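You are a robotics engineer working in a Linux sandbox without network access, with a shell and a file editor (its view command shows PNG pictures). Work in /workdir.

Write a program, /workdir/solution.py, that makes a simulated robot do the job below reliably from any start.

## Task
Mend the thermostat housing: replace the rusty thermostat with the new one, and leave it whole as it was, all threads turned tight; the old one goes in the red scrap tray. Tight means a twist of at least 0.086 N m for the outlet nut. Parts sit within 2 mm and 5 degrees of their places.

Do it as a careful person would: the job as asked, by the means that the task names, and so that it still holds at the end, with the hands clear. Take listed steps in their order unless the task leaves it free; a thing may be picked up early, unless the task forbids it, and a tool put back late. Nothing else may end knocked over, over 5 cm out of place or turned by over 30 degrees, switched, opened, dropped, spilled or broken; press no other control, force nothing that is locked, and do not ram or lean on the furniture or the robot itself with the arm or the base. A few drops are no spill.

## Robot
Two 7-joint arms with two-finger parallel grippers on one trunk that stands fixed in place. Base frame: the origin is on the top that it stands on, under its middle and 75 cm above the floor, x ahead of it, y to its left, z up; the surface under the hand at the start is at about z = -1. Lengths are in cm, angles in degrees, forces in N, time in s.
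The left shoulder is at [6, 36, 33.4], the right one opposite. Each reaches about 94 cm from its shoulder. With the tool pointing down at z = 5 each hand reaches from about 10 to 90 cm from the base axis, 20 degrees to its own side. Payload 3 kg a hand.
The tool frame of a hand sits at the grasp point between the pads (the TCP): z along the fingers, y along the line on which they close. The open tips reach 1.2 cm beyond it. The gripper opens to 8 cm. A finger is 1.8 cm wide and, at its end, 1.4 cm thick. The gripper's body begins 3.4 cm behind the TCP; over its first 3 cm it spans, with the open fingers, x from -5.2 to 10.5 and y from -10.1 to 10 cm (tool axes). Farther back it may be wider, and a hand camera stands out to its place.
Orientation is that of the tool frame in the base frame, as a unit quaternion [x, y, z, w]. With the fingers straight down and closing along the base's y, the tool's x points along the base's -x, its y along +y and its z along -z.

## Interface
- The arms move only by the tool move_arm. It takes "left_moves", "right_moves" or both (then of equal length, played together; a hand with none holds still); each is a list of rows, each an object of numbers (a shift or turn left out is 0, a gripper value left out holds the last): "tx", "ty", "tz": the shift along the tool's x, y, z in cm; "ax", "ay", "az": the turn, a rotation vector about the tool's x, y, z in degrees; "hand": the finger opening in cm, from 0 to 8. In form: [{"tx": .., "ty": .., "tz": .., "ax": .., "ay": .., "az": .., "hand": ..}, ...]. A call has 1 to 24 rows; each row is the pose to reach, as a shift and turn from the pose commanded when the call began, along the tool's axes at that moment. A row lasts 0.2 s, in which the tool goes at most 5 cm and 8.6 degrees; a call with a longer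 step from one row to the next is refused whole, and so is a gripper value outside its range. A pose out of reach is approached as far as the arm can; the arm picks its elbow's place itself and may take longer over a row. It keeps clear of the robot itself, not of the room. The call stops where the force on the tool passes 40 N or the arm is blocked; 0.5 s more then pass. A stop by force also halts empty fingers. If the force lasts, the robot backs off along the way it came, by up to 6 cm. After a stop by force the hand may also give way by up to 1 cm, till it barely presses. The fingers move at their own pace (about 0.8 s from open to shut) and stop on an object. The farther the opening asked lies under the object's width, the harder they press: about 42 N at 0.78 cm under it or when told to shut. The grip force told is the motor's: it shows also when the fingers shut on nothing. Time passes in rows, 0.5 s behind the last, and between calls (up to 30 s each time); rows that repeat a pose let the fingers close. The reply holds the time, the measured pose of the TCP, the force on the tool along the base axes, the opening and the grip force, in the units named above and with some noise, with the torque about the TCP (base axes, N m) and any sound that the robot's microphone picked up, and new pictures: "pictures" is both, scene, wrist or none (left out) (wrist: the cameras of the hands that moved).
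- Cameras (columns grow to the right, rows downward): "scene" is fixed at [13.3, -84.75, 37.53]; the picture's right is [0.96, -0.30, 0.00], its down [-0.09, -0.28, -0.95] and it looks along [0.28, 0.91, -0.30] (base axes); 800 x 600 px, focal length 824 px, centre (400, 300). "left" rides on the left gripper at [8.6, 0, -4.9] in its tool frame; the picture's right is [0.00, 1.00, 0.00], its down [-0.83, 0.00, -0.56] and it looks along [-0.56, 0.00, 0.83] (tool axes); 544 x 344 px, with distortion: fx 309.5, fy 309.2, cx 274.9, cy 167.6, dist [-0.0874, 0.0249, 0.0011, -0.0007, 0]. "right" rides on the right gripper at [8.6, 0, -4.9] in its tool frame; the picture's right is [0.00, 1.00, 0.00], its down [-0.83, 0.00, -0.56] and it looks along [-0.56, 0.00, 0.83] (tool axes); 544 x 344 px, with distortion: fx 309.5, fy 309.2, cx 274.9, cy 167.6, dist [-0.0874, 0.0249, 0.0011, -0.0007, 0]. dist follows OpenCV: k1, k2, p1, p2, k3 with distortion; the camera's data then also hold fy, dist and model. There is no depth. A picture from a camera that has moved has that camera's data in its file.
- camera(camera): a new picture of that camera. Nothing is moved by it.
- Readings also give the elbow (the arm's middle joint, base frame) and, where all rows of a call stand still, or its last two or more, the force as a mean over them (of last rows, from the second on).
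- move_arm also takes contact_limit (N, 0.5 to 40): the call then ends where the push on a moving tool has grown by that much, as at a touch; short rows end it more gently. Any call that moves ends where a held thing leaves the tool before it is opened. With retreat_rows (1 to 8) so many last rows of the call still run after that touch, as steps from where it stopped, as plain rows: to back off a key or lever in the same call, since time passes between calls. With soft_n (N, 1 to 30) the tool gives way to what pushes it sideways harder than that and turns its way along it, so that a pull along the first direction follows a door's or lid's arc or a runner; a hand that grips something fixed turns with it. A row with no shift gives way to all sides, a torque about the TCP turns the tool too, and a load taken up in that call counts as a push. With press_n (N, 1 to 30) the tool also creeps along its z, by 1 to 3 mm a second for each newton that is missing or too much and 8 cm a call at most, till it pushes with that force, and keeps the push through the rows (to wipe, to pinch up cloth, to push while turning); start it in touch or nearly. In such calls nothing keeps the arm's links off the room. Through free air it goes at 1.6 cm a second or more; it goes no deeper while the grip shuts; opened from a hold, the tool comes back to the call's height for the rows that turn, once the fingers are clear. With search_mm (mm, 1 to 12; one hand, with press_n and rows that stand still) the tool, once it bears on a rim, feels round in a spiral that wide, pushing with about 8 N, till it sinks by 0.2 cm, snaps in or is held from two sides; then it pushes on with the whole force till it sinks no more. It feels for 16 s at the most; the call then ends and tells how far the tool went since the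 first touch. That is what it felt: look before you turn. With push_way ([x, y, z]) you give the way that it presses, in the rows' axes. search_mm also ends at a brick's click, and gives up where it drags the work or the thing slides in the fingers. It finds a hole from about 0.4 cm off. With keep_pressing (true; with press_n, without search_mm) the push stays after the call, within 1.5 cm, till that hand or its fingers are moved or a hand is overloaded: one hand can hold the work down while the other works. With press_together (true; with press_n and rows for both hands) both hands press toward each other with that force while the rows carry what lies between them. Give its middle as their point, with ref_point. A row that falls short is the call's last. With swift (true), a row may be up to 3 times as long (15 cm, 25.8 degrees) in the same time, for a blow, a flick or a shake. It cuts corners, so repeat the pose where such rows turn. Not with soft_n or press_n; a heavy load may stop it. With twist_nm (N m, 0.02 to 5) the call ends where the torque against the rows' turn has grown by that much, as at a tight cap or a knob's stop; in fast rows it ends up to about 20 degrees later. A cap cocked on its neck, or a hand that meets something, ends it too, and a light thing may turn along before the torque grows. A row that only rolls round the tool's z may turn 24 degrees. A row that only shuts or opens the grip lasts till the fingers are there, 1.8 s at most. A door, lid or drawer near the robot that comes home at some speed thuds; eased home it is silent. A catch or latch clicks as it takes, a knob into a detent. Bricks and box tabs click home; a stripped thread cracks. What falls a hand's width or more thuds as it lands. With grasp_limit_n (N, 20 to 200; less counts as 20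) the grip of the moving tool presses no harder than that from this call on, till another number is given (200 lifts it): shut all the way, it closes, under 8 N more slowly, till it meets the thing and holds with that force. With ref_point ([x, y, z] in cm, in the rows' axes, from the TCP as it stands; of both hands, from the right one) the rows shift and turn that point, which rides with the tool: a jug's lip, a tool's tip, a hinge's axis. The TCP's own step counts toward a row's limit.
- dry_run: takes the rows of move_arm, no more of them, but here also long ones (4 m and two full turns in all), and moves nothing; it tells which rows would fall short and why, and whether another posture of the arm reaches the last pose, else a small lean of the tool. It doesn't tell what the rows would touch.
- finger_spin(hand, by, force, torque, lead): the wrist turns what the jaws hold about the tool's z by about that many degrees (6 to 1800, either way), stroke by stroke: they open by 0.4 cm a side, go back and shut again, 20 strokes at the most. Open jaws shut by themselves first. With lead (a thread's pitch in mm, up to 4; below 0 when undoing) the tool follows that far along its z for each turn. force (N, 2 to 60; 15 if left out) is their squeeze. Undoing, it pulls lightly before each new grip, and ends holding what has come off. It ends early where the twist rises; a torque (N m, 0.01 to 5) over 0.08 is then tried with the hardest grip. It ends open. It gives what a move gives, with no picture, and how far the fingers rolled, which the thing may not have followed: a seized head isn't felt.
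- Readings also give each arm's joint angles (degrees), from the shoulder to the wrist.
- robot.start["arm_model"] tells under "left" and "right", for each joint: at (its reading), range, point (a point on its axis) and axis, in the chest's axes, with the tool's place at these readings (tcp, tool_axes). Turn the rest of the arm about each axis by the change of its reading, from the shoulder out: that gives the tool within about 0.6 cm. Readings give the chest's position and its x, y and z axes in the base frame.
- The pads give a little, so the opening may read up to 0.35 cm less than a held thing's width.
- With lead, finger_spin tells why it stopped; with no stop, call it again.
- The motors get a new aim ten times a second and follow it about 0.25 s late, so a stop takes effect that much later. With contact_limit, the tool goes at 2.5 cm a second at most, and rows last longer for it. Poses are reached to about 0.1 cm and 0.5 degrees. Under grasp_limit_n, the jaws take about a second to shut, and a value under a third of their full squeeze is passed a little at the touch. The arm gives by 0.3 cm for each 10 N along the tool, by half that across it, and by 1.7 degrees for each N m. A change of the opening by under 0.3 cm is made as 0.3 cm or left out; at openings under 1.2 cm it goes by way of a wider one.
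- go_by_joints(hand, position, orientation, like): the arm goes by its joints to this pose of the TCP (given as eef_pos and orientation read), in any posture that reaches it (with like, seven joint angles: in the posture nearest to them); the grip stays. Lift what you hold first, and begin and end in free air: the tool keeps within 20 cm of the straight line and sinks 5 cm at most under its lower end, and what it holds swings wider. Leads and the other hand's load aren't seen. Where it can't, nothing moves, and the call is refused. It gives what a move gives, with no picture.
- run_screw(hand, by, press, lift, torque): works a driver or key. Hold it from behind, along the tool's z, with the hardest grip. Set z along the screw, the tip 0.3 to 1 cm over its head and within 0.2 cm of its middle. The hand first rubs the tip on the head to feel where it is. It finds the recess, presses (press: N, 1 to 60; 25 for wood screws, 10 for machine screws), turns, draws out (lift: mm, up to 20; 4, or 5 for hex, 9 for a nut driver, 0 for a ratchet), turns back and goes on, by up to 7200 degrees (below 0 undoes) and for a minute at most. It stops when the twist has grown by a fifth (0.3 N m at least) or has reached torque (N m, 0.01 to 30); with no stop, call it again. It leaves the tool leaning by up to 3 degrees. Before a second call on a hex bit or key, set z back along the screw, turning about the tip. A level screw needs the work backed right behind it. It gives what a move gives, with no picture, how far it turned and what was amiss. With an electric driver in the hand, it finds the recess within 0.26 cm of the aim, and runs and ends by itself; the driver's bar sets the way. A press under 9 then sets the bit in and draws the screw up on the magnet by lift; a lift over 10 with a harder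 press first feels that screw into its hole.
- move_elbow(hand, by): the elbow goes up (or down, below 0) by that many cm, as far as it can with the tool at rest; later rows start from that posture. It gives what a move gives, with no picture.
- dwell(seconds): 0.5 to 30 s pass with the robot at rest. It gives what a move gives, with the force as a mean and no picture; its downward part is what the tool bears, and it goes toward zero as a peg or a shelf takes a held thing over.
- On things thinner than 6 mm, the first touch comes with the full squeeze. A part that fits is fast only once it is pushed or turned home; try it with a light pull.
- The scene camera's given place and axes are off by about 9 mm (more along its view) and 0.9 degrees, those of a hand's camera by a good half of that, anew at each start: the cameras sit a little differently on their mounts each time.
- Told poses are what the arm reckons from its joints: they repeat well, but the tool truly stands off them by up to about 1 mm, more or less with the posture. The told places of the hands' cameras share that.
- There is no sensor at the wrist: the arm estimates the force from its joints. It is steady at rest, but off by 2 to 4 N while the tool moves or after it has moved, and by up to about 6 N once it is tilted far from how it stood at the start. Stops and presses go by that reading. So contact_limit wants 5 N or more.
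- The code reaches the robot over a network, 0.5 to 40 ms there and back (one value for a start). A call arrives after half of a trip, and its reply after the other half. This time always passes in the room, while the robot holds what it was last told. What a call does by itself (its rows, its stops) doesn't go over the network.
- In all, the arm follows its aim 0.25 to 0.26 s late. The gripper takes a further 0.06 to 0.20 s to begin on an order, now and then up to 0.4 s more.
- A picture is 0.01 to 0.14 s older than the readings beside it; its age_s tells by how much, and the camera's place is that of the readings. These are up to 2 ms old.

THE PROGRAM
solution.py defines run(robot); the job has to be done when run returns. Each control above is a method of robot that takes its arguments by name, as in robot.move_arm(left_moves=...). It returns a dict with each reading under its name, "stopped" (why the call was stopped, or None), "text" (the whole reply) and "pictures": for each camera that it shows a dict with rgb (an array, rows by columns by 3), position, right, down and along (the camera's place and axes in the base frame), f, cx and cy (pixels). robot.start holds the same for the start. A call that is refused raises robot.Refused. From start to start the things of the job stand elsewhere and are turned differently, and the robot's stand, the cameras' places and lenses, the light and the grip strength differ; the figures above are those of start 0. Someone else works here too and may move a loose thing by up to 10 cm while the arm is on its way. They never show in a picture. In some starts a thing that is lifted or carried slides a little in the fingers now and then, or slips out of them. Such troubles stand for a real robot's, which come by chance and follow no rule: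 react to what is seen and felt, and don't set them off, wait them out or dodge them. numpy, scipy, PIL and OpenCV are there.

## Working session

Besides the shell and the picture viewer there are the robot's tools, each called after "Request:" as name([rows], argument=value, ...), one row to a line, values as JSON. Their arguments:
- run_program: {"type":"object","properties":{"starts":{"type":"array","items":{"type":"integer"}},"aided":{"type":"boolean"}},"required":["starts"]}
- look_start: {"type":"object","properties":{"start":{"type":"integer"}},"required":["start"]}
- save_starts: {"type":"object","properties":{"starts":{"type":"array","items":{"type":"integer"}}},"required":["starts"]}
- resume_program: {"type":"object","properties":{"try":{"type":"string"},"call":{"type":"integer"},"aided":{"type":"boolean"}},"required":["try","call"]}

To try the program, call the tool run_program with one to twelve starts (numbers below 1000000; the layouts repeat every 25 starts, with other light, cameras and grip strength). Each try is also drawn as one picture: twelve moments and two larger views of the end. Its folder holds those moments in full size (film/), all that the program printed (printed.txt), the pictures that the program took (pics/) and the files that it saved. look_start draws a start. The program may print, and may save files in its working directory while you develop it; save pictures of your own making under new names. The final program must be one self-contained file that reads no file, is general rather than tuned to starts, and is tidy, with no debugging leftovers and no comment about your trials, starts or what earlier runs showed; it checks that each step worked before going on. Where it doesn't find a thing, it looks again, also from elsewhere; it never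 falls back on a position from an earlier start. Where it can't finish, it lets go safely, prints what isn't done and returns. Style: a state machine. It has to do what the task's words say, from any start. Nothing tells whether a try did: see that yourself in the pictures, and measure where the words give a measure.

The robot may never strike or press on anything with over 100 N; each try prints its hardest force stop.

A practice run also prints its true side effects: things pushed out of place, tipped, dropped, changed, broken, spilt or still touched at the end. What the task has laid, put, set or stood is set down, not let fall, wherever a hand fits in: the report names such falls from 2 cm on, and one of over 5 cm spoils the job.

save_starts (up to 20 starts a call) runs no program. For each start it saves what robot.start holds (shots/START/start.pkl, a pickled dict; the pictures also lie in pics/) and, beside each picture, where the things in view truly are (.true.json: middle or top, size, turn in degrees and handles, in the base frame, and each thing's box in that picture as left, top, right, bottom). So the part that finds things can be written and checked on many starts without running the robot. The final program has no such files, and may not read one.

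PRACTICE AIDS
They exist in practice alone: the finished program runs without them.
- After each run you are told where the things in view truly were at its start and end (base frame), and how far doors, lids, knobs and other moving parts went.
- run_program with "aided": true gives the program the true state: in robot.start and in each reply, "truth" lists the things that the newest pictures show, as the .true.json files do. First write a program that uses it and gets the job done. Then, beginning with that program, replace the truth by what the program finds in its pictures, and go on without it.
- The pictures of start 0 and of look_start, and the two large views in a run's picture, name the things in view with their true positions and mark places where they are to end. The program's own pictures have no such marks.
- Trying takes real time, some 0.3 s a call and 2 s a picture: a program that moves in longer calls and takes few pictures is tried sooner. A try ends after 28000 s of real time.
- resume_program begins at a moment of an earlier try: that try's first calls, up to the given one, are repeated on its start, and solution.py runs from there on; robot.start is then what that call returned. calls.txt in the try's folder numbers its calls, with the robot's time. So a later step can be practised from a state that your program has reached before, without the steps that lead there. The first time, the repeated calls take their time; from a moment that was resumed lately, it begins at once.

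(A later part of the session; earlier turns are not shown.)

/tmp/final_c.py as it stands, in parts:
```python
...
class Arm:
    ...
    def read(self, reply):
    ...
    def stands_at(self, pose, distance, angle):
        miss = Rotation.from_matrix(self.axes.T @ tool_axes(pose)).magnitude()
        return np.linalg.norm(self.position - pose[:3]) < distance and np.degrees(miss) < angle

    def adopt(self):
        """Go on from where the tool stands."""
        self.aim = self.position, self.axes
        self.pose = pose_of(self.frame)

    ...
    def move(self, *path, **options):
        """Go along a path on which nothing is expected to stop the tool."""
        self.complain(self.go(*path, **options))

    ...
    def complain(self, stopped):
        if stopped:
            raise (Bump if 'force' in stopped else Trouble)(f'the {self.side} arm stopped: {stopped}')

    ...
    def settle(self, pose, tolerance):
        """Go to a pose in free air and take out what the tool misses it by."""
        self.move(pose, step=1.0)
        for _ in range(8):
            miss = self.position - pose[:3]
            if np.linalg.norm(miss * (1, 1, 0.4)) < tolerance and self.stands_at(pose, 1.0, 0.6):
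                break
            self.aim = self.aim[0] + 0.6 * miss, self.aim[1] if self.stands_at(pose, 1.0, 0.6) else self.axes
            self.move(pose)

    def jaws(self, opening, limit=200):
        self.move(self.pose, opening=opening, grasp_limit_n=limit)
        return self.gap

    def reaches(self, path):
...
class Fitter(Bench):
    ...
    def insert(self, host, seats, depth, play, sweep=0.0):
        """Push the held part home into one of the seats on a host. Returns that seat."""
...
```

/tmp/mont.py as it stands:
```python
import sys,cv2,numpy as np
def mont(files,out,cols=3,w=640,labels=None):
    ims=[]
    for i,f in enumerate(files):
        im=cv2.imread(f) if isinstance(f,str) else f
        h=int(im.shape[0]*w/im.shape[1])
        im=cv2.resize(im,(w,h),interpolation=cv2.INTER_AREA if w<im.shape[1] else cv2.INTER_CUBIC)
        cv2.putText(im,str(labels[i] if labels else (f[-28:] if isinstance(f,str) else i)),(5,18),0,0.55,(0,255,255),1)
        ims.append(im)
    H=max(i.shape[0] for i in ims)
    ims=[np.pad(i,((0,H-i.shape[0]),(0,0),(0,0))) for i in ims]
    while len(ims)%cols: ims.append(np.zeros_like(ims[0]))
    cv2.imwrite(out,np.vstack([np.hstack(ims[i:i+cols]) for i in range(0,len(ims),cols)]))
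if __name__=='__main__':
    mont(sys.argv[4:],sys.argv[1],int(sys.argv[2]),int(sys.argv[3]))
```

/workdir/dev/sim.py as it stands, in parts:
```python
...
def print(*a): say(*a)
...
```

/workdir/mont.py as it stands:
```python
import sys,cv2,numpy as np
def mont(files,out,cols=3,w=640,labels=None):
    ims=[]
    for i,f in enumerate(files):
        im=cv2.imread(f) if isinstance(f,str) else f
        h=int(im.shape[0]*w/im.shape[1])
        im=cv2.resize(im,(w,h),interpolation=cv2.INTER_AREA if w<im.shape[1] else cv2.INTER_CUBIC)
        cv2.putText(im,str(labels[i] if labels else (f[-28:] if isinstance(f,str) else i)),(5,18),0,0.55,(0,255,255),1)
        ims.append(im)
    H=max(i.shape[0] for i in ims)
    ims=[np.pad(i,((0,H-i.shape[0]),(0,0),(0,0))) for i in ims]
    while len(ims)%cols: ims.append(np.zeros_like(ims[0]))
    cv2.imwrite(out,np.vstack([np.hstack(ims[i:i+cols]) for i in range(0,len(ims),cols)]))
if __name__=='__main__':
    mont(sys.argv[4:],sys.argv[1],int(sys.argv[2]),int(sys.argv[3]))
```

View /workdir/view/m.png

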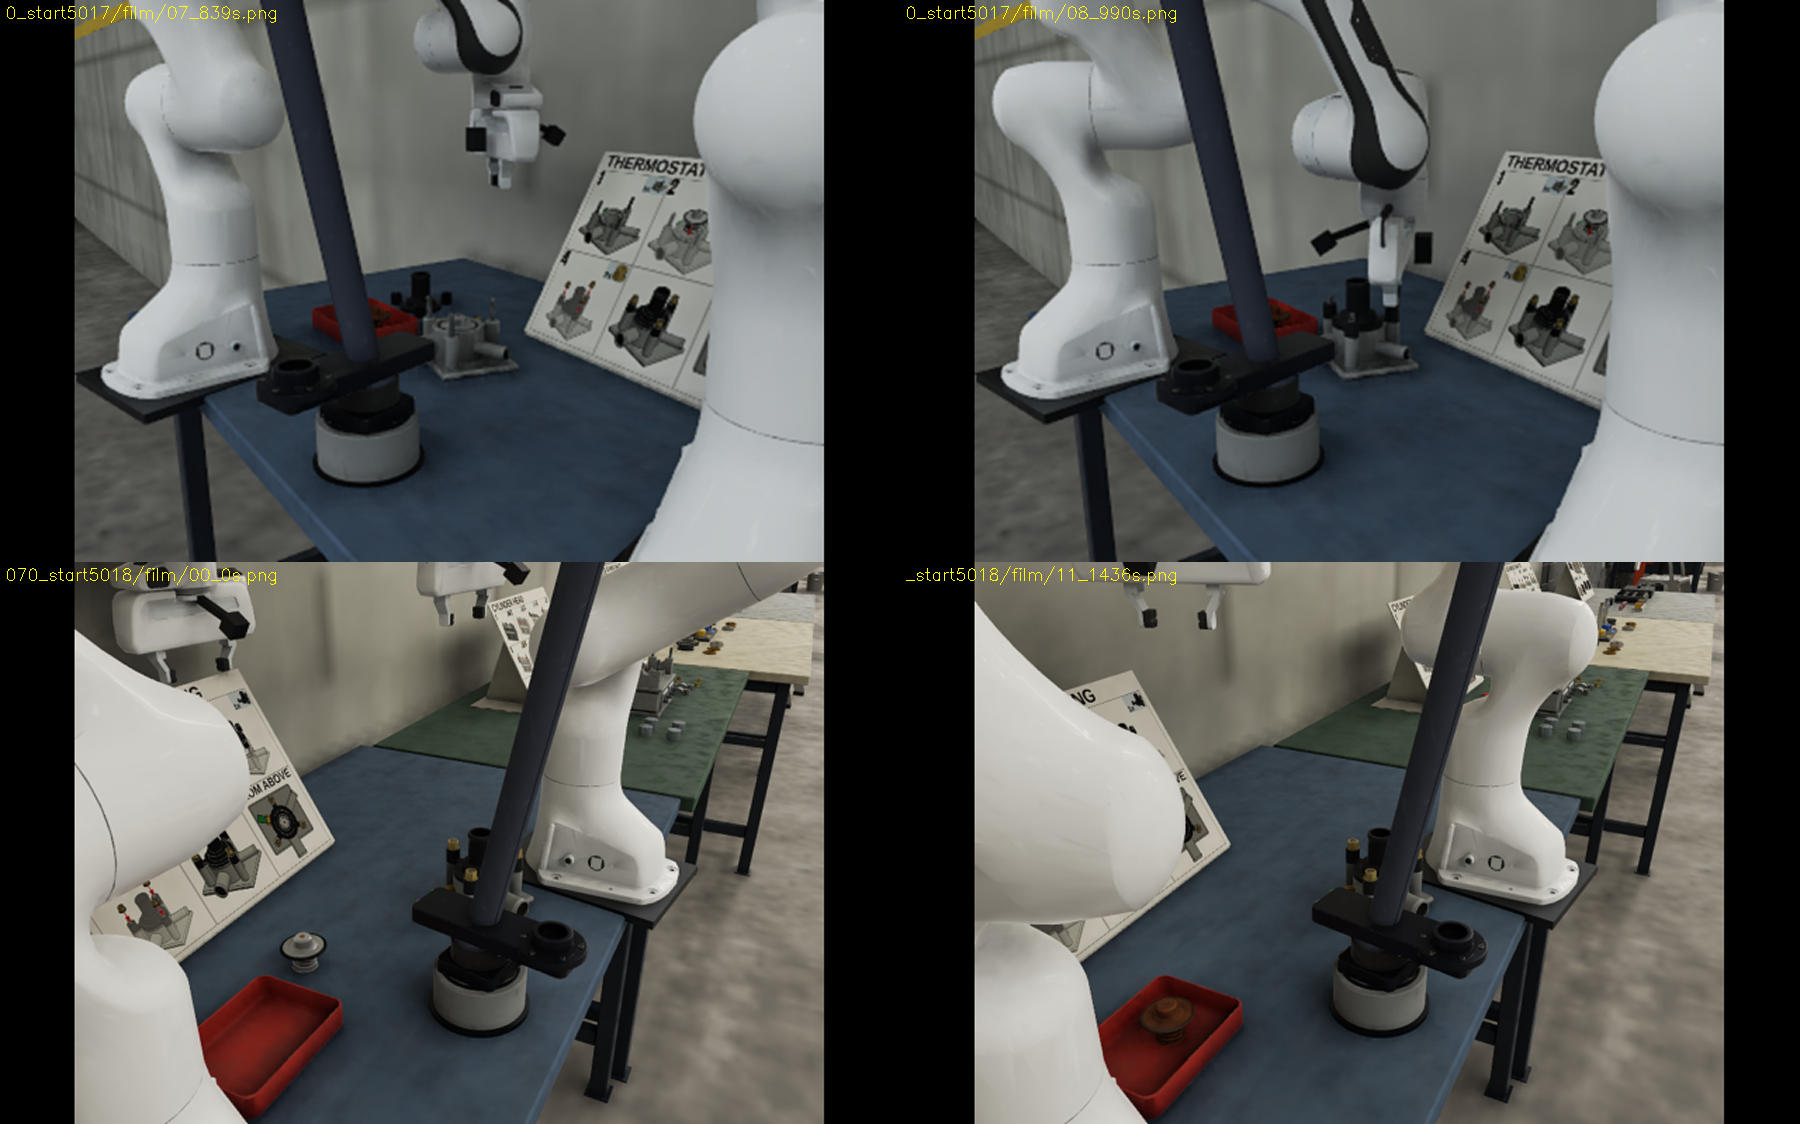

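```bash
cd /workdir && cat > solution.py <<'E'
def run(robot):
    print({k: v for k, v in robot.start.items() if k.startswith('right') or k in ('clock', 'stopped')})
    print(robot.start['text'][:300])
    r = robot.camera(camera='right'); print(r.get('truth'))
    robot.camera(camera='scene')
    r = robot.move_arm(right_moves=[{}]); print({k: v for k, v in r.items() if k.startswith('right')}, r['text'][:200])
E
```

```text
(no output)
```

Request:
resume_program(try="070_start5017", call=399, aided=true)

```text
start 5017: the program ran to its end; ended at 719 s after 3 calls; force stops 0; side effects: none; picture: runs/071_start5017/film.png
truly, at the start (base frame, cm): thermostat housing middle [15.4, 11.0, 4.0], turned -120.0 degrees; new thermostat middle [11.5, -20.8, 1.9], turned -92.0 degrees; water outlet middle [17.2, 10.5, 8.0], turned -120.0 degrees; outlet nut middle [20.5, 8.6, 7.5], turned -120.0 degrees; outlet nut middle [16.1, 16.1, 7.5], turned -120.0 degrees; outlet nut middle [11.8, 8.6, 7.5], turned -120.0 degrees; leaflet middle [44.2, -12.4, 13.1], turned -106.0 degrees
truly, at the end (base frame, cm): thermostat housing middle [25.2, 10.8, 4.0], turned -118.0 degrees; new thermostat middle [18.1, -16.0, 1.9], turned -91.0 degrees; water outlet middle [50.3, 31.8, 2.8], turned -89.0 degrees; outlet nut middle [40.0, 19.0, 0.4], turned 90.0 degrees; rusty thermostat middle [25.7, 27.3, 2.3], turned -14.0 degrees; leaflet middle [44.2, -12.4, 13.1], turned -106.0 degrees
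{'stopped': None, 'clock': 718.2, 'right_eef_pos': [17.96, -16.14, 5.31], 'right_orientation': [0.861, 0.491, -0.114, 0.067], 'right_wrist_force': [0.2, 1.7, 1.5], 'right_mean force': [0.18, 1.72, 1.47], 'right_ft_torque': [0.16, -0.08, 0.17], 'right_finger_gap': 3.59, 'right_grasp_force': 0.1, 'right_joint angles': [-33.5, 7.6, 83.2, 173.5, -26.7, 22.9, -162.6], 'right_elbow': [14.8, -32.0, 64.59], "right joints allow a turn about the tool's z of": [280.0, 0.0]}
clock: 718.2
left_eef_pos: [6.0, 91.94, 38.89]
left_orientation: [-0.706, 0.708, 0.001, -0.001]
left_wrist_force: [0.4, 0.2, 0.3]
left_mean force: [0.42, 0.23, 0.32]
left_ft_torque: [-0.13, -0.18, -0.13]
left_finger_gap: 8.01
left_grasp_force: 0.0
left_joint angles: [-84.0, 0.0, -6.0, 110.1, -0.2, 6
[{'name': 'thermostat housing', 'centre': [25.2, 10.8, 4.0], 'size': [13.9, 13.7, 8.3], 'yaw': -118.0, 'tilt': 0, 'foot_top_z': [-0.2, 8.1]}, {'name': 'new thermostat', 'centre': [18.1, -16.0, 1.9], 'size': [5.4, 5.4, 4.1], 'yaw': -91.0, 'tilt': 0, 'foot_top_z': [-0.2, 4.0]}, {'name': 'water outlet', 'centre': [50.3, 31.8, 2.8], 'size': [10.6, 9.4, 6.0], 'yaw': -89.0, 'tilt': 0, 'foot_top_z': [-0.2, 5.8]}, {'name': 'outlet nut', 'centre': [40.0, 19.0, 0.4], 'size': [1.7, 1.7, 1.1], 'yaw': 90.0, 'tilt': 0, 'foot_top_z': [-0.2, 0.9]}, {'name': 'outlet nut', 'centre': [35.1, 23.0, 0.4], 'size': [1.7, 1.7, 1.1], 'yaw': 150.0, 'tilt': 0, 'foot_top_z': [-0.2, 0.9]}, {'name': 'outlet nut', 'centre': [11.1, 17.1, 0.4], 'size': [1.7, 1.7, 1.1], 'yaw': 90.0, 'tilt': 0, 'foot_top_z': [-0.2, 0.9]}, {'name': 'leaflet', 'centre': [44.2, -12.4, 13.1], 'size': [42.0, 19.3, 26.5], 'yaw': -106.0, 'tilt': 0, 'foot_top_z': [-0.2, 26.3]}]
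{'right_eef_pos': [17.96, -16.14, 5.31], 'right_orientation': [0.861, 0.491, -0.114, 0.067], 'right_wrist_force': [0.2, 1.8, 1.5], 'right_mean force': [0.17, 1.74, 1.5], 'right_ft_torque': [0.14, -0.07, 0.17], 'right_finger_gap': 3.59, 'right_grasp_force': 0.1, 'right_joint angles': [-33.5, 7.6, 83.2, 173.5, -26.7, 22.9, -162.6], 'right_elbow': [14.8, -32.0, 64.59], "right joints allow a turn about the tool's z of": [280.0, 0.0]} clock: 719.1
left_eef_pos: [6.0, 91.94, 38.89]
left_orientation: [-0.706, 0.708, 0.001, -0.001]
left_wrist_force: [0.4, 0.2, 0.3]
left_mean force: [0.42, 0.23, 0.33]
left_ft_torque: [-0.13, -0.16, -0.
```

Request:
resume_program(try="070_start5017", call=407, aided=true)

```text
start 5017: the program ran to its end; ended at 725 s after 3 calls; force stops 0; side effects: none; picture: runs/072_start5017/film.png
truly, at the start (base frame, cm): thermostat housing middle [15.4, 11.0, 4.0], turned -120.0 degrees; new thermostat middle [11.5, -20.8, 1.9], turned -92.0 degrees; water outlet middle [17.2, 10.5, 8.0], turned -120.0 degrees; outlet nut middle [20.5, 8.6, 7.5], turned -120.0 degrees; outlet nut middle [16.1, 16.1, 7.5], turned -120.0 degrees; outlet nut middle [11.8, 8.6, 7.5], turned -120.0 degrees; leaflet middle [44.2, -12.4, 13.1], turned -106.0 degrees
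truly, at the end (base frame, cm): thermostat housing middle [25.2, 10.8, 4.0], turned -118.0 degrees; new thermostat middle [18.1, -16.0, 1.9], turned -91.0 degrees; water outlet middle [50.3, 31.8, 2.8], turned -89.0 degrees; outlet nut middle [40.0, 19.0, 0.4], turned 90.0 degrees; rusty thermostat middle [25.7, 27.3, 2.3], turned -14.0 degrees; leaflet middle [44.2, -12.4, 13.1], turned -106.0 degrees
{'stopped': None, 'clock': 724.2, 'right_eef_pos': [17.97, -16.14, 5.31], 'right_orientation': [0.861, 0.491, -0.114, 0.067], 'right_wrist_force': [0.1, 1.6, 1.5], 'right_ft_torque': [0.16, -0.09, 0.18], 'right_finger_gap': 3.59, 'right_grasp_force': 0.1, 'right_joint angles': [-33.5, 7.6, 83.2, 173.5, -26.7, 22.9, -162.6], 'right_elbow': [14.81, -31.99, 64.6], 'right hand out of reach, approached as far as the arm can': "row 1 (row 1: the arm would meet the robot's body; short by 0.6 cm and 0.0 degrees)", "right joints allow a turn about the tool's z of": [280.0, 0.0]}
clock: 724.2
left_eef_pos: [6.0, 91.94, 38.89]
left_orientation: [-0.706, 0.708, 0.001, -0.001]
left_wrist_force: [0.4, 0.3, 0.3]
left_ft_torque: [-0.14, -0.17, -0.13]
left_finger_gap: 8.01
left_grasp_force: 0.0
left_joint angles: [-84.0, 0.0, -6.0, 110.1, -0.2, 69.9, -0.1]
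left_elbow: [6.0, 44.2, 6
[{'name': 'thermostat housing', 'centre': [25.2, 10.8, 4.0], 'size': [13.9, 13.7, 8.3], 'yaw': -118.0, 'tilt': 0, 'foot_top_z': [-0.2, 8.1]}, {'name': 'new thermostat', 'centre': [18.1, -16.0, 1.9], 'size': [5.4, 5.4, 4.1], 'yaw': -91.0, 'tilt': 0, 'foot_top_z': [-0.2, 4.0]}, {'name': 'water outlet', 'centre': [50.3, 31.8, 2.8], 'size': [10.6, 9.4, 6.0], 'yaw': -89.0, 'tilt': 0, 'foot_top_z': [-0.2, 5.8]}, {'name': 'outlet nut', 'centre': [40.0, 19.0, 0.4], 'size': [1.7, 1.7, 1.1], 'yaw': 90.0, 'tilt': 0, 'foot_top_z': [-0.2, 0.9]}, {'name': 'rusty thermostat', 'centre': [25.7, 27.3, 2.3], 'size': [5.4, 5.4, 4.1], 'yaw': -14.0, 'tilt': 0, 'foot_top_z': [0.2, 4.4]}, {'name': 'leaflet', 'centre': [44.2, -12.4, 13.1], 'size': [42.0, 19.3, 26.5], 'yaw': -106.0, 'tilt': 0, 'foot_top_z': [-0.2, 26.3]}]
{'right_eef_pos': [17.97, -16.14, 5.31], 'right_orientation': [0.861, 0.491, -0.114, 0.067], 'right_wrist_force': [0.2, 1.6, 1.5], 'right_mean force': [0.2, 1.74, 1.51], 'right_ft_torque': [0.15, -0.09, 0.18], 'right_finger_gap': 3.59, 'right_grasp_force': 0.1, 'right_joint angles': [-33.5, 7.6, 83.2, 173.5, -26.7, 22.9, -162.6], 'right_elbow': [14.81, -31.99, 64.6], "right joints allow a turn about the tool's z of": [280.0, 0.0]} clock: 725.0
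left_eef_pos: [6.0, 91.94, 38.89]
left_orientation: [-0.706, 0.708, 0.001, -0.001]
left_wrist_force: [0.4, 0.2, 0.4]
left_mean force: [0.44, 0.25, 0.33]
left_ft_torque: [-0.13, -0.17, -0.
```

```bash
cd /workdir && cp /tmp/final_c.py solution.py
```

```text
(no output)
```

```bash
cd /workdir && cmp solution.py /tmp/final_c.py && python - <<'E'
p='src/c_arm.py'
s=open(p).read()
old="""            self.move(pose)

    def jaws("""
new="""            self.move(pose)
        if not self.stands_at(pose, 0.5, 4.0):
            self.adopt()
            self.complain('fell short')

    def jaws("""
assert s.count(old)==1
open(p,'w').write(s.replace(old,new))
E
./build.sh final && diff /tmp/final_c.py solution.py; cp solution.py /tmp/final_d.py
python - <<'E'
import cv2,glob,numpy as np,sys
sys.path.insert(0,'/workdir')
from mont import mont
ims=[];lab=[]
for s in (5018,5020):
    f=sorted(glob.glob(f'/workdir/runs/070_start{s}/film/*.png'))
    for a,b in zip(f[:-1],f[1:]):
        A,B=cv2.imread(a,0),cv2.imread(b,0)
        ims.append(np.dstack([A,A,B]));lab.append(f'{s} '+a.split('_')[-1][:-4]+'-'+b.split('_')[-1][:-4])
    ims.append(ims[-1]*0);lab.append('')
mont(ims,'/workdir/view/m.png',6,330,lab)
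E
```

```text
2026 solution.py
296a297,299
>         if not self.stands_at(pose, 0.5, 4.0):
>             self.adopt()
>             self.complain('fell short')
```

View /workdir/view/m.png

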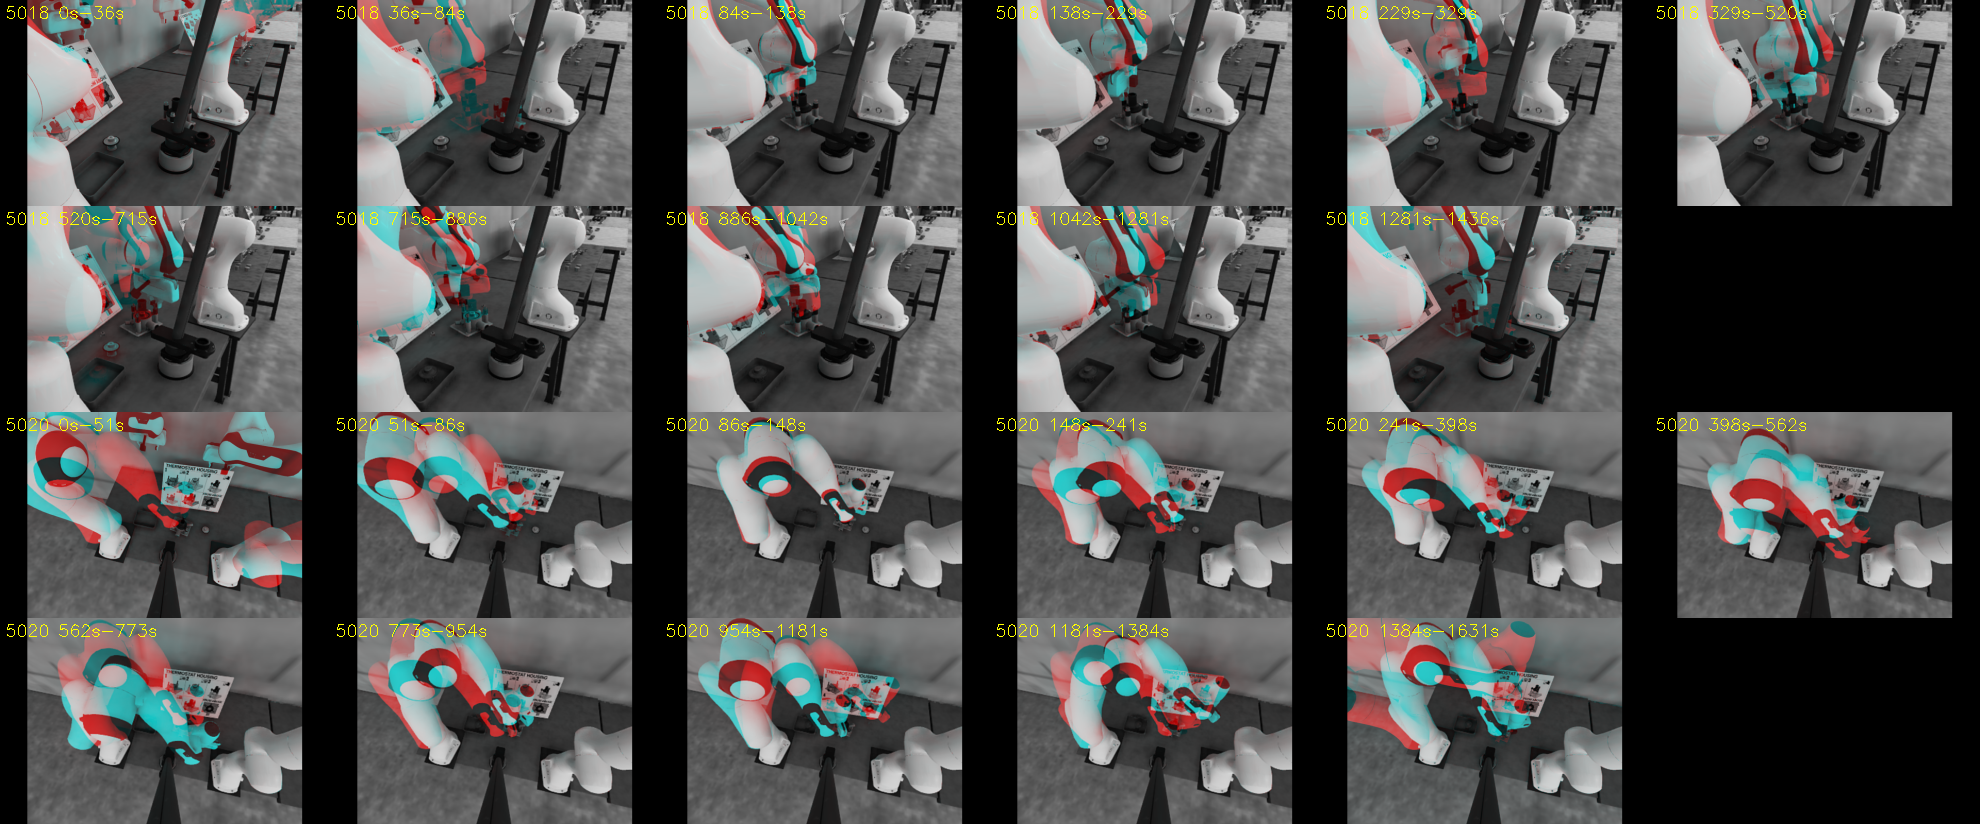

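```bash
cd /workdir && export OMP_NUM_THREADS=1 OPENBLAS_NUM_THREADS=1 && python - <<'E'
import os,json,sys
sys.path.insert(0,'/workdir')
from mont import mont
d='runs/070_start5018'
pics=sorted([p for p in os.listdir(d+'/pics') if p.endswith('png') and not p.startswith('000')],key=lambda p:int(p.split('_')[0]))
calls=[l.split() for l in open(d+'/calls.txt')]
cams=[c for c in calls if c[3]=='camera']
m={c[0]:p for c,p in zip(cams,pics)}
print('; '.join(' '.join([c[0],c[1],c[3][:4],m.get(c[0],'')]) for c in calls[-50:]))
for p in pics[-12:]:
    j=json.load(open(d+'/pics/'+p[:-3]+'json')); print(p,j['position'],j['along'])
mont([d+'/pics/'+p for p in pics[-12:]]+[d+'/film/10_1281s.png',d+'/film/11_1436s.png'],'view/m.png',4,480)
E
```

```text
864 1393.0 move ; 865 1393.7 move ; 866 1394.4 move ; 867 1395.2 move ; 868 1395.9 move ; 869 1396.6 move ; 870 1397.4 move ; 871 1398.7 move ; 872 1399.6 move ; 873 1400.3 move ; 874 1401.1 move ; 875 1401.8 move ; 876 1402.5 move ; 877 1403.2 move ; 878 1404.0 move ; 879 1404.7 move ; 880 1405.4 move ; 881 1405.5 came 941_left.png; 882 1406.9 move ; 883 1407.0 came 943_left.png; 884 1407.3 dry_ ; 885 1408.0 move ; 886 1410.2 move ; 887 1410.2 came 947_left.png; 888 1411.2 move ; 889 1411.3 came 949_left.png; 890 1412.1 move ; 891 1414.6 move ; 892 1415.4 move ; 893 1416.1 move ; 894 1416.8 move ; 895 1417.5 move ; 896 1419.2 move ; 897 1419.2 came 957_left.png; 898 1420.3 move ; 899 1420.3 came 959_left.png; 900 1420.5 dry_ ; 901 1421.2 move ; 902 1423.3 move ; 903 1423.3 came 964_left.png; 904 1425.0 move ; 905 1425.0 came 966_left.png; 906 1427.3 move ; 907 1428.0 move ; 908 1429.4 move ; 909 1430.7 move ; 910 1430.7 came 971_left.png; 911 1431.6 move ; 912 1434.7 move ; 913 1436.0 go_b 
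896_left.png [25.31, -10.03, 13.37] [-0.3688, -0.428, -0.8251]
906_left.png [25.32, -10.03, 13.39] [-0.3625, -0.4284, -0.8277]
916_left.png [25.29, -10.01, 13.38] [-0.3632, -0.4286, -0.8273]
941_left.png [25.27, -10.07, 13.4] [-0.3618, -0.4267, -0.8289]
943_left.png [25.28, -10.04, 16.82] [-0.3616, -0.4267, -0.829]
947_left.png [20.29, -4.77, 18.11] [0.1748, -0.537, -0.8252]
949_left.png [20.35, -4.74, 17.43] [0.173, -0.5365, -0.826]
957_left.png [20.26, -4.78, 14.37] [0.1779, -0.5354, -0.8256]
959_left.png [20.28, -4.68, 15.21] [0.1765, -0.5331, -0.8275]
964_left.png [7.9, -8.63, 16.99] [0.189, -0.5292, -0.8272]
966_left.png [7.91, -8.64, 15.0] [0.1892, -0.5299, -0.8267]
971_left.png [7.89, -8.65, 17.78] [0.1884, -0.5304, -0.8266]
```

View /workdir/view/m.png

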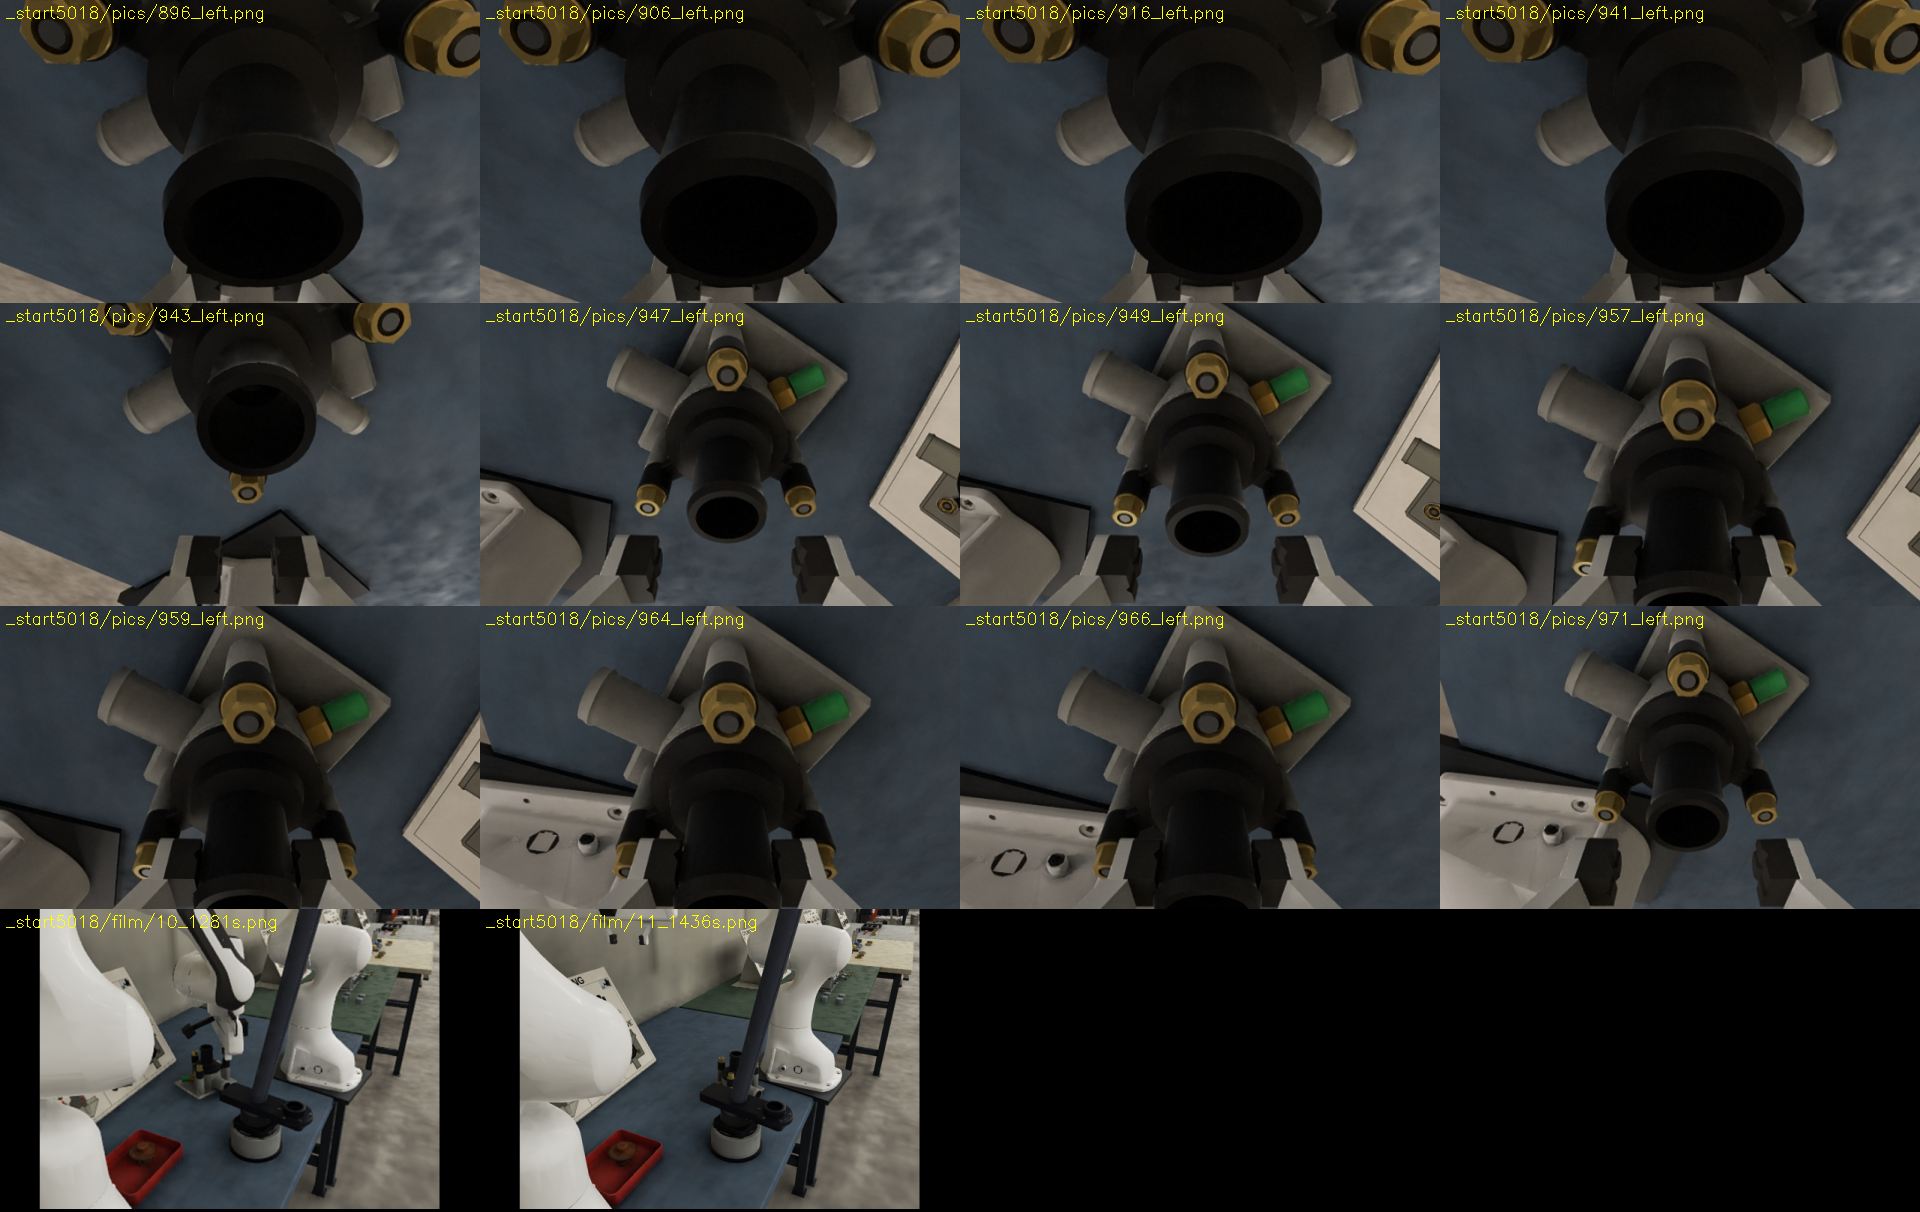

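```bash
cd /workdir && cmp solution.py /tmp/final_d.py && echo same
```

```text
same
```

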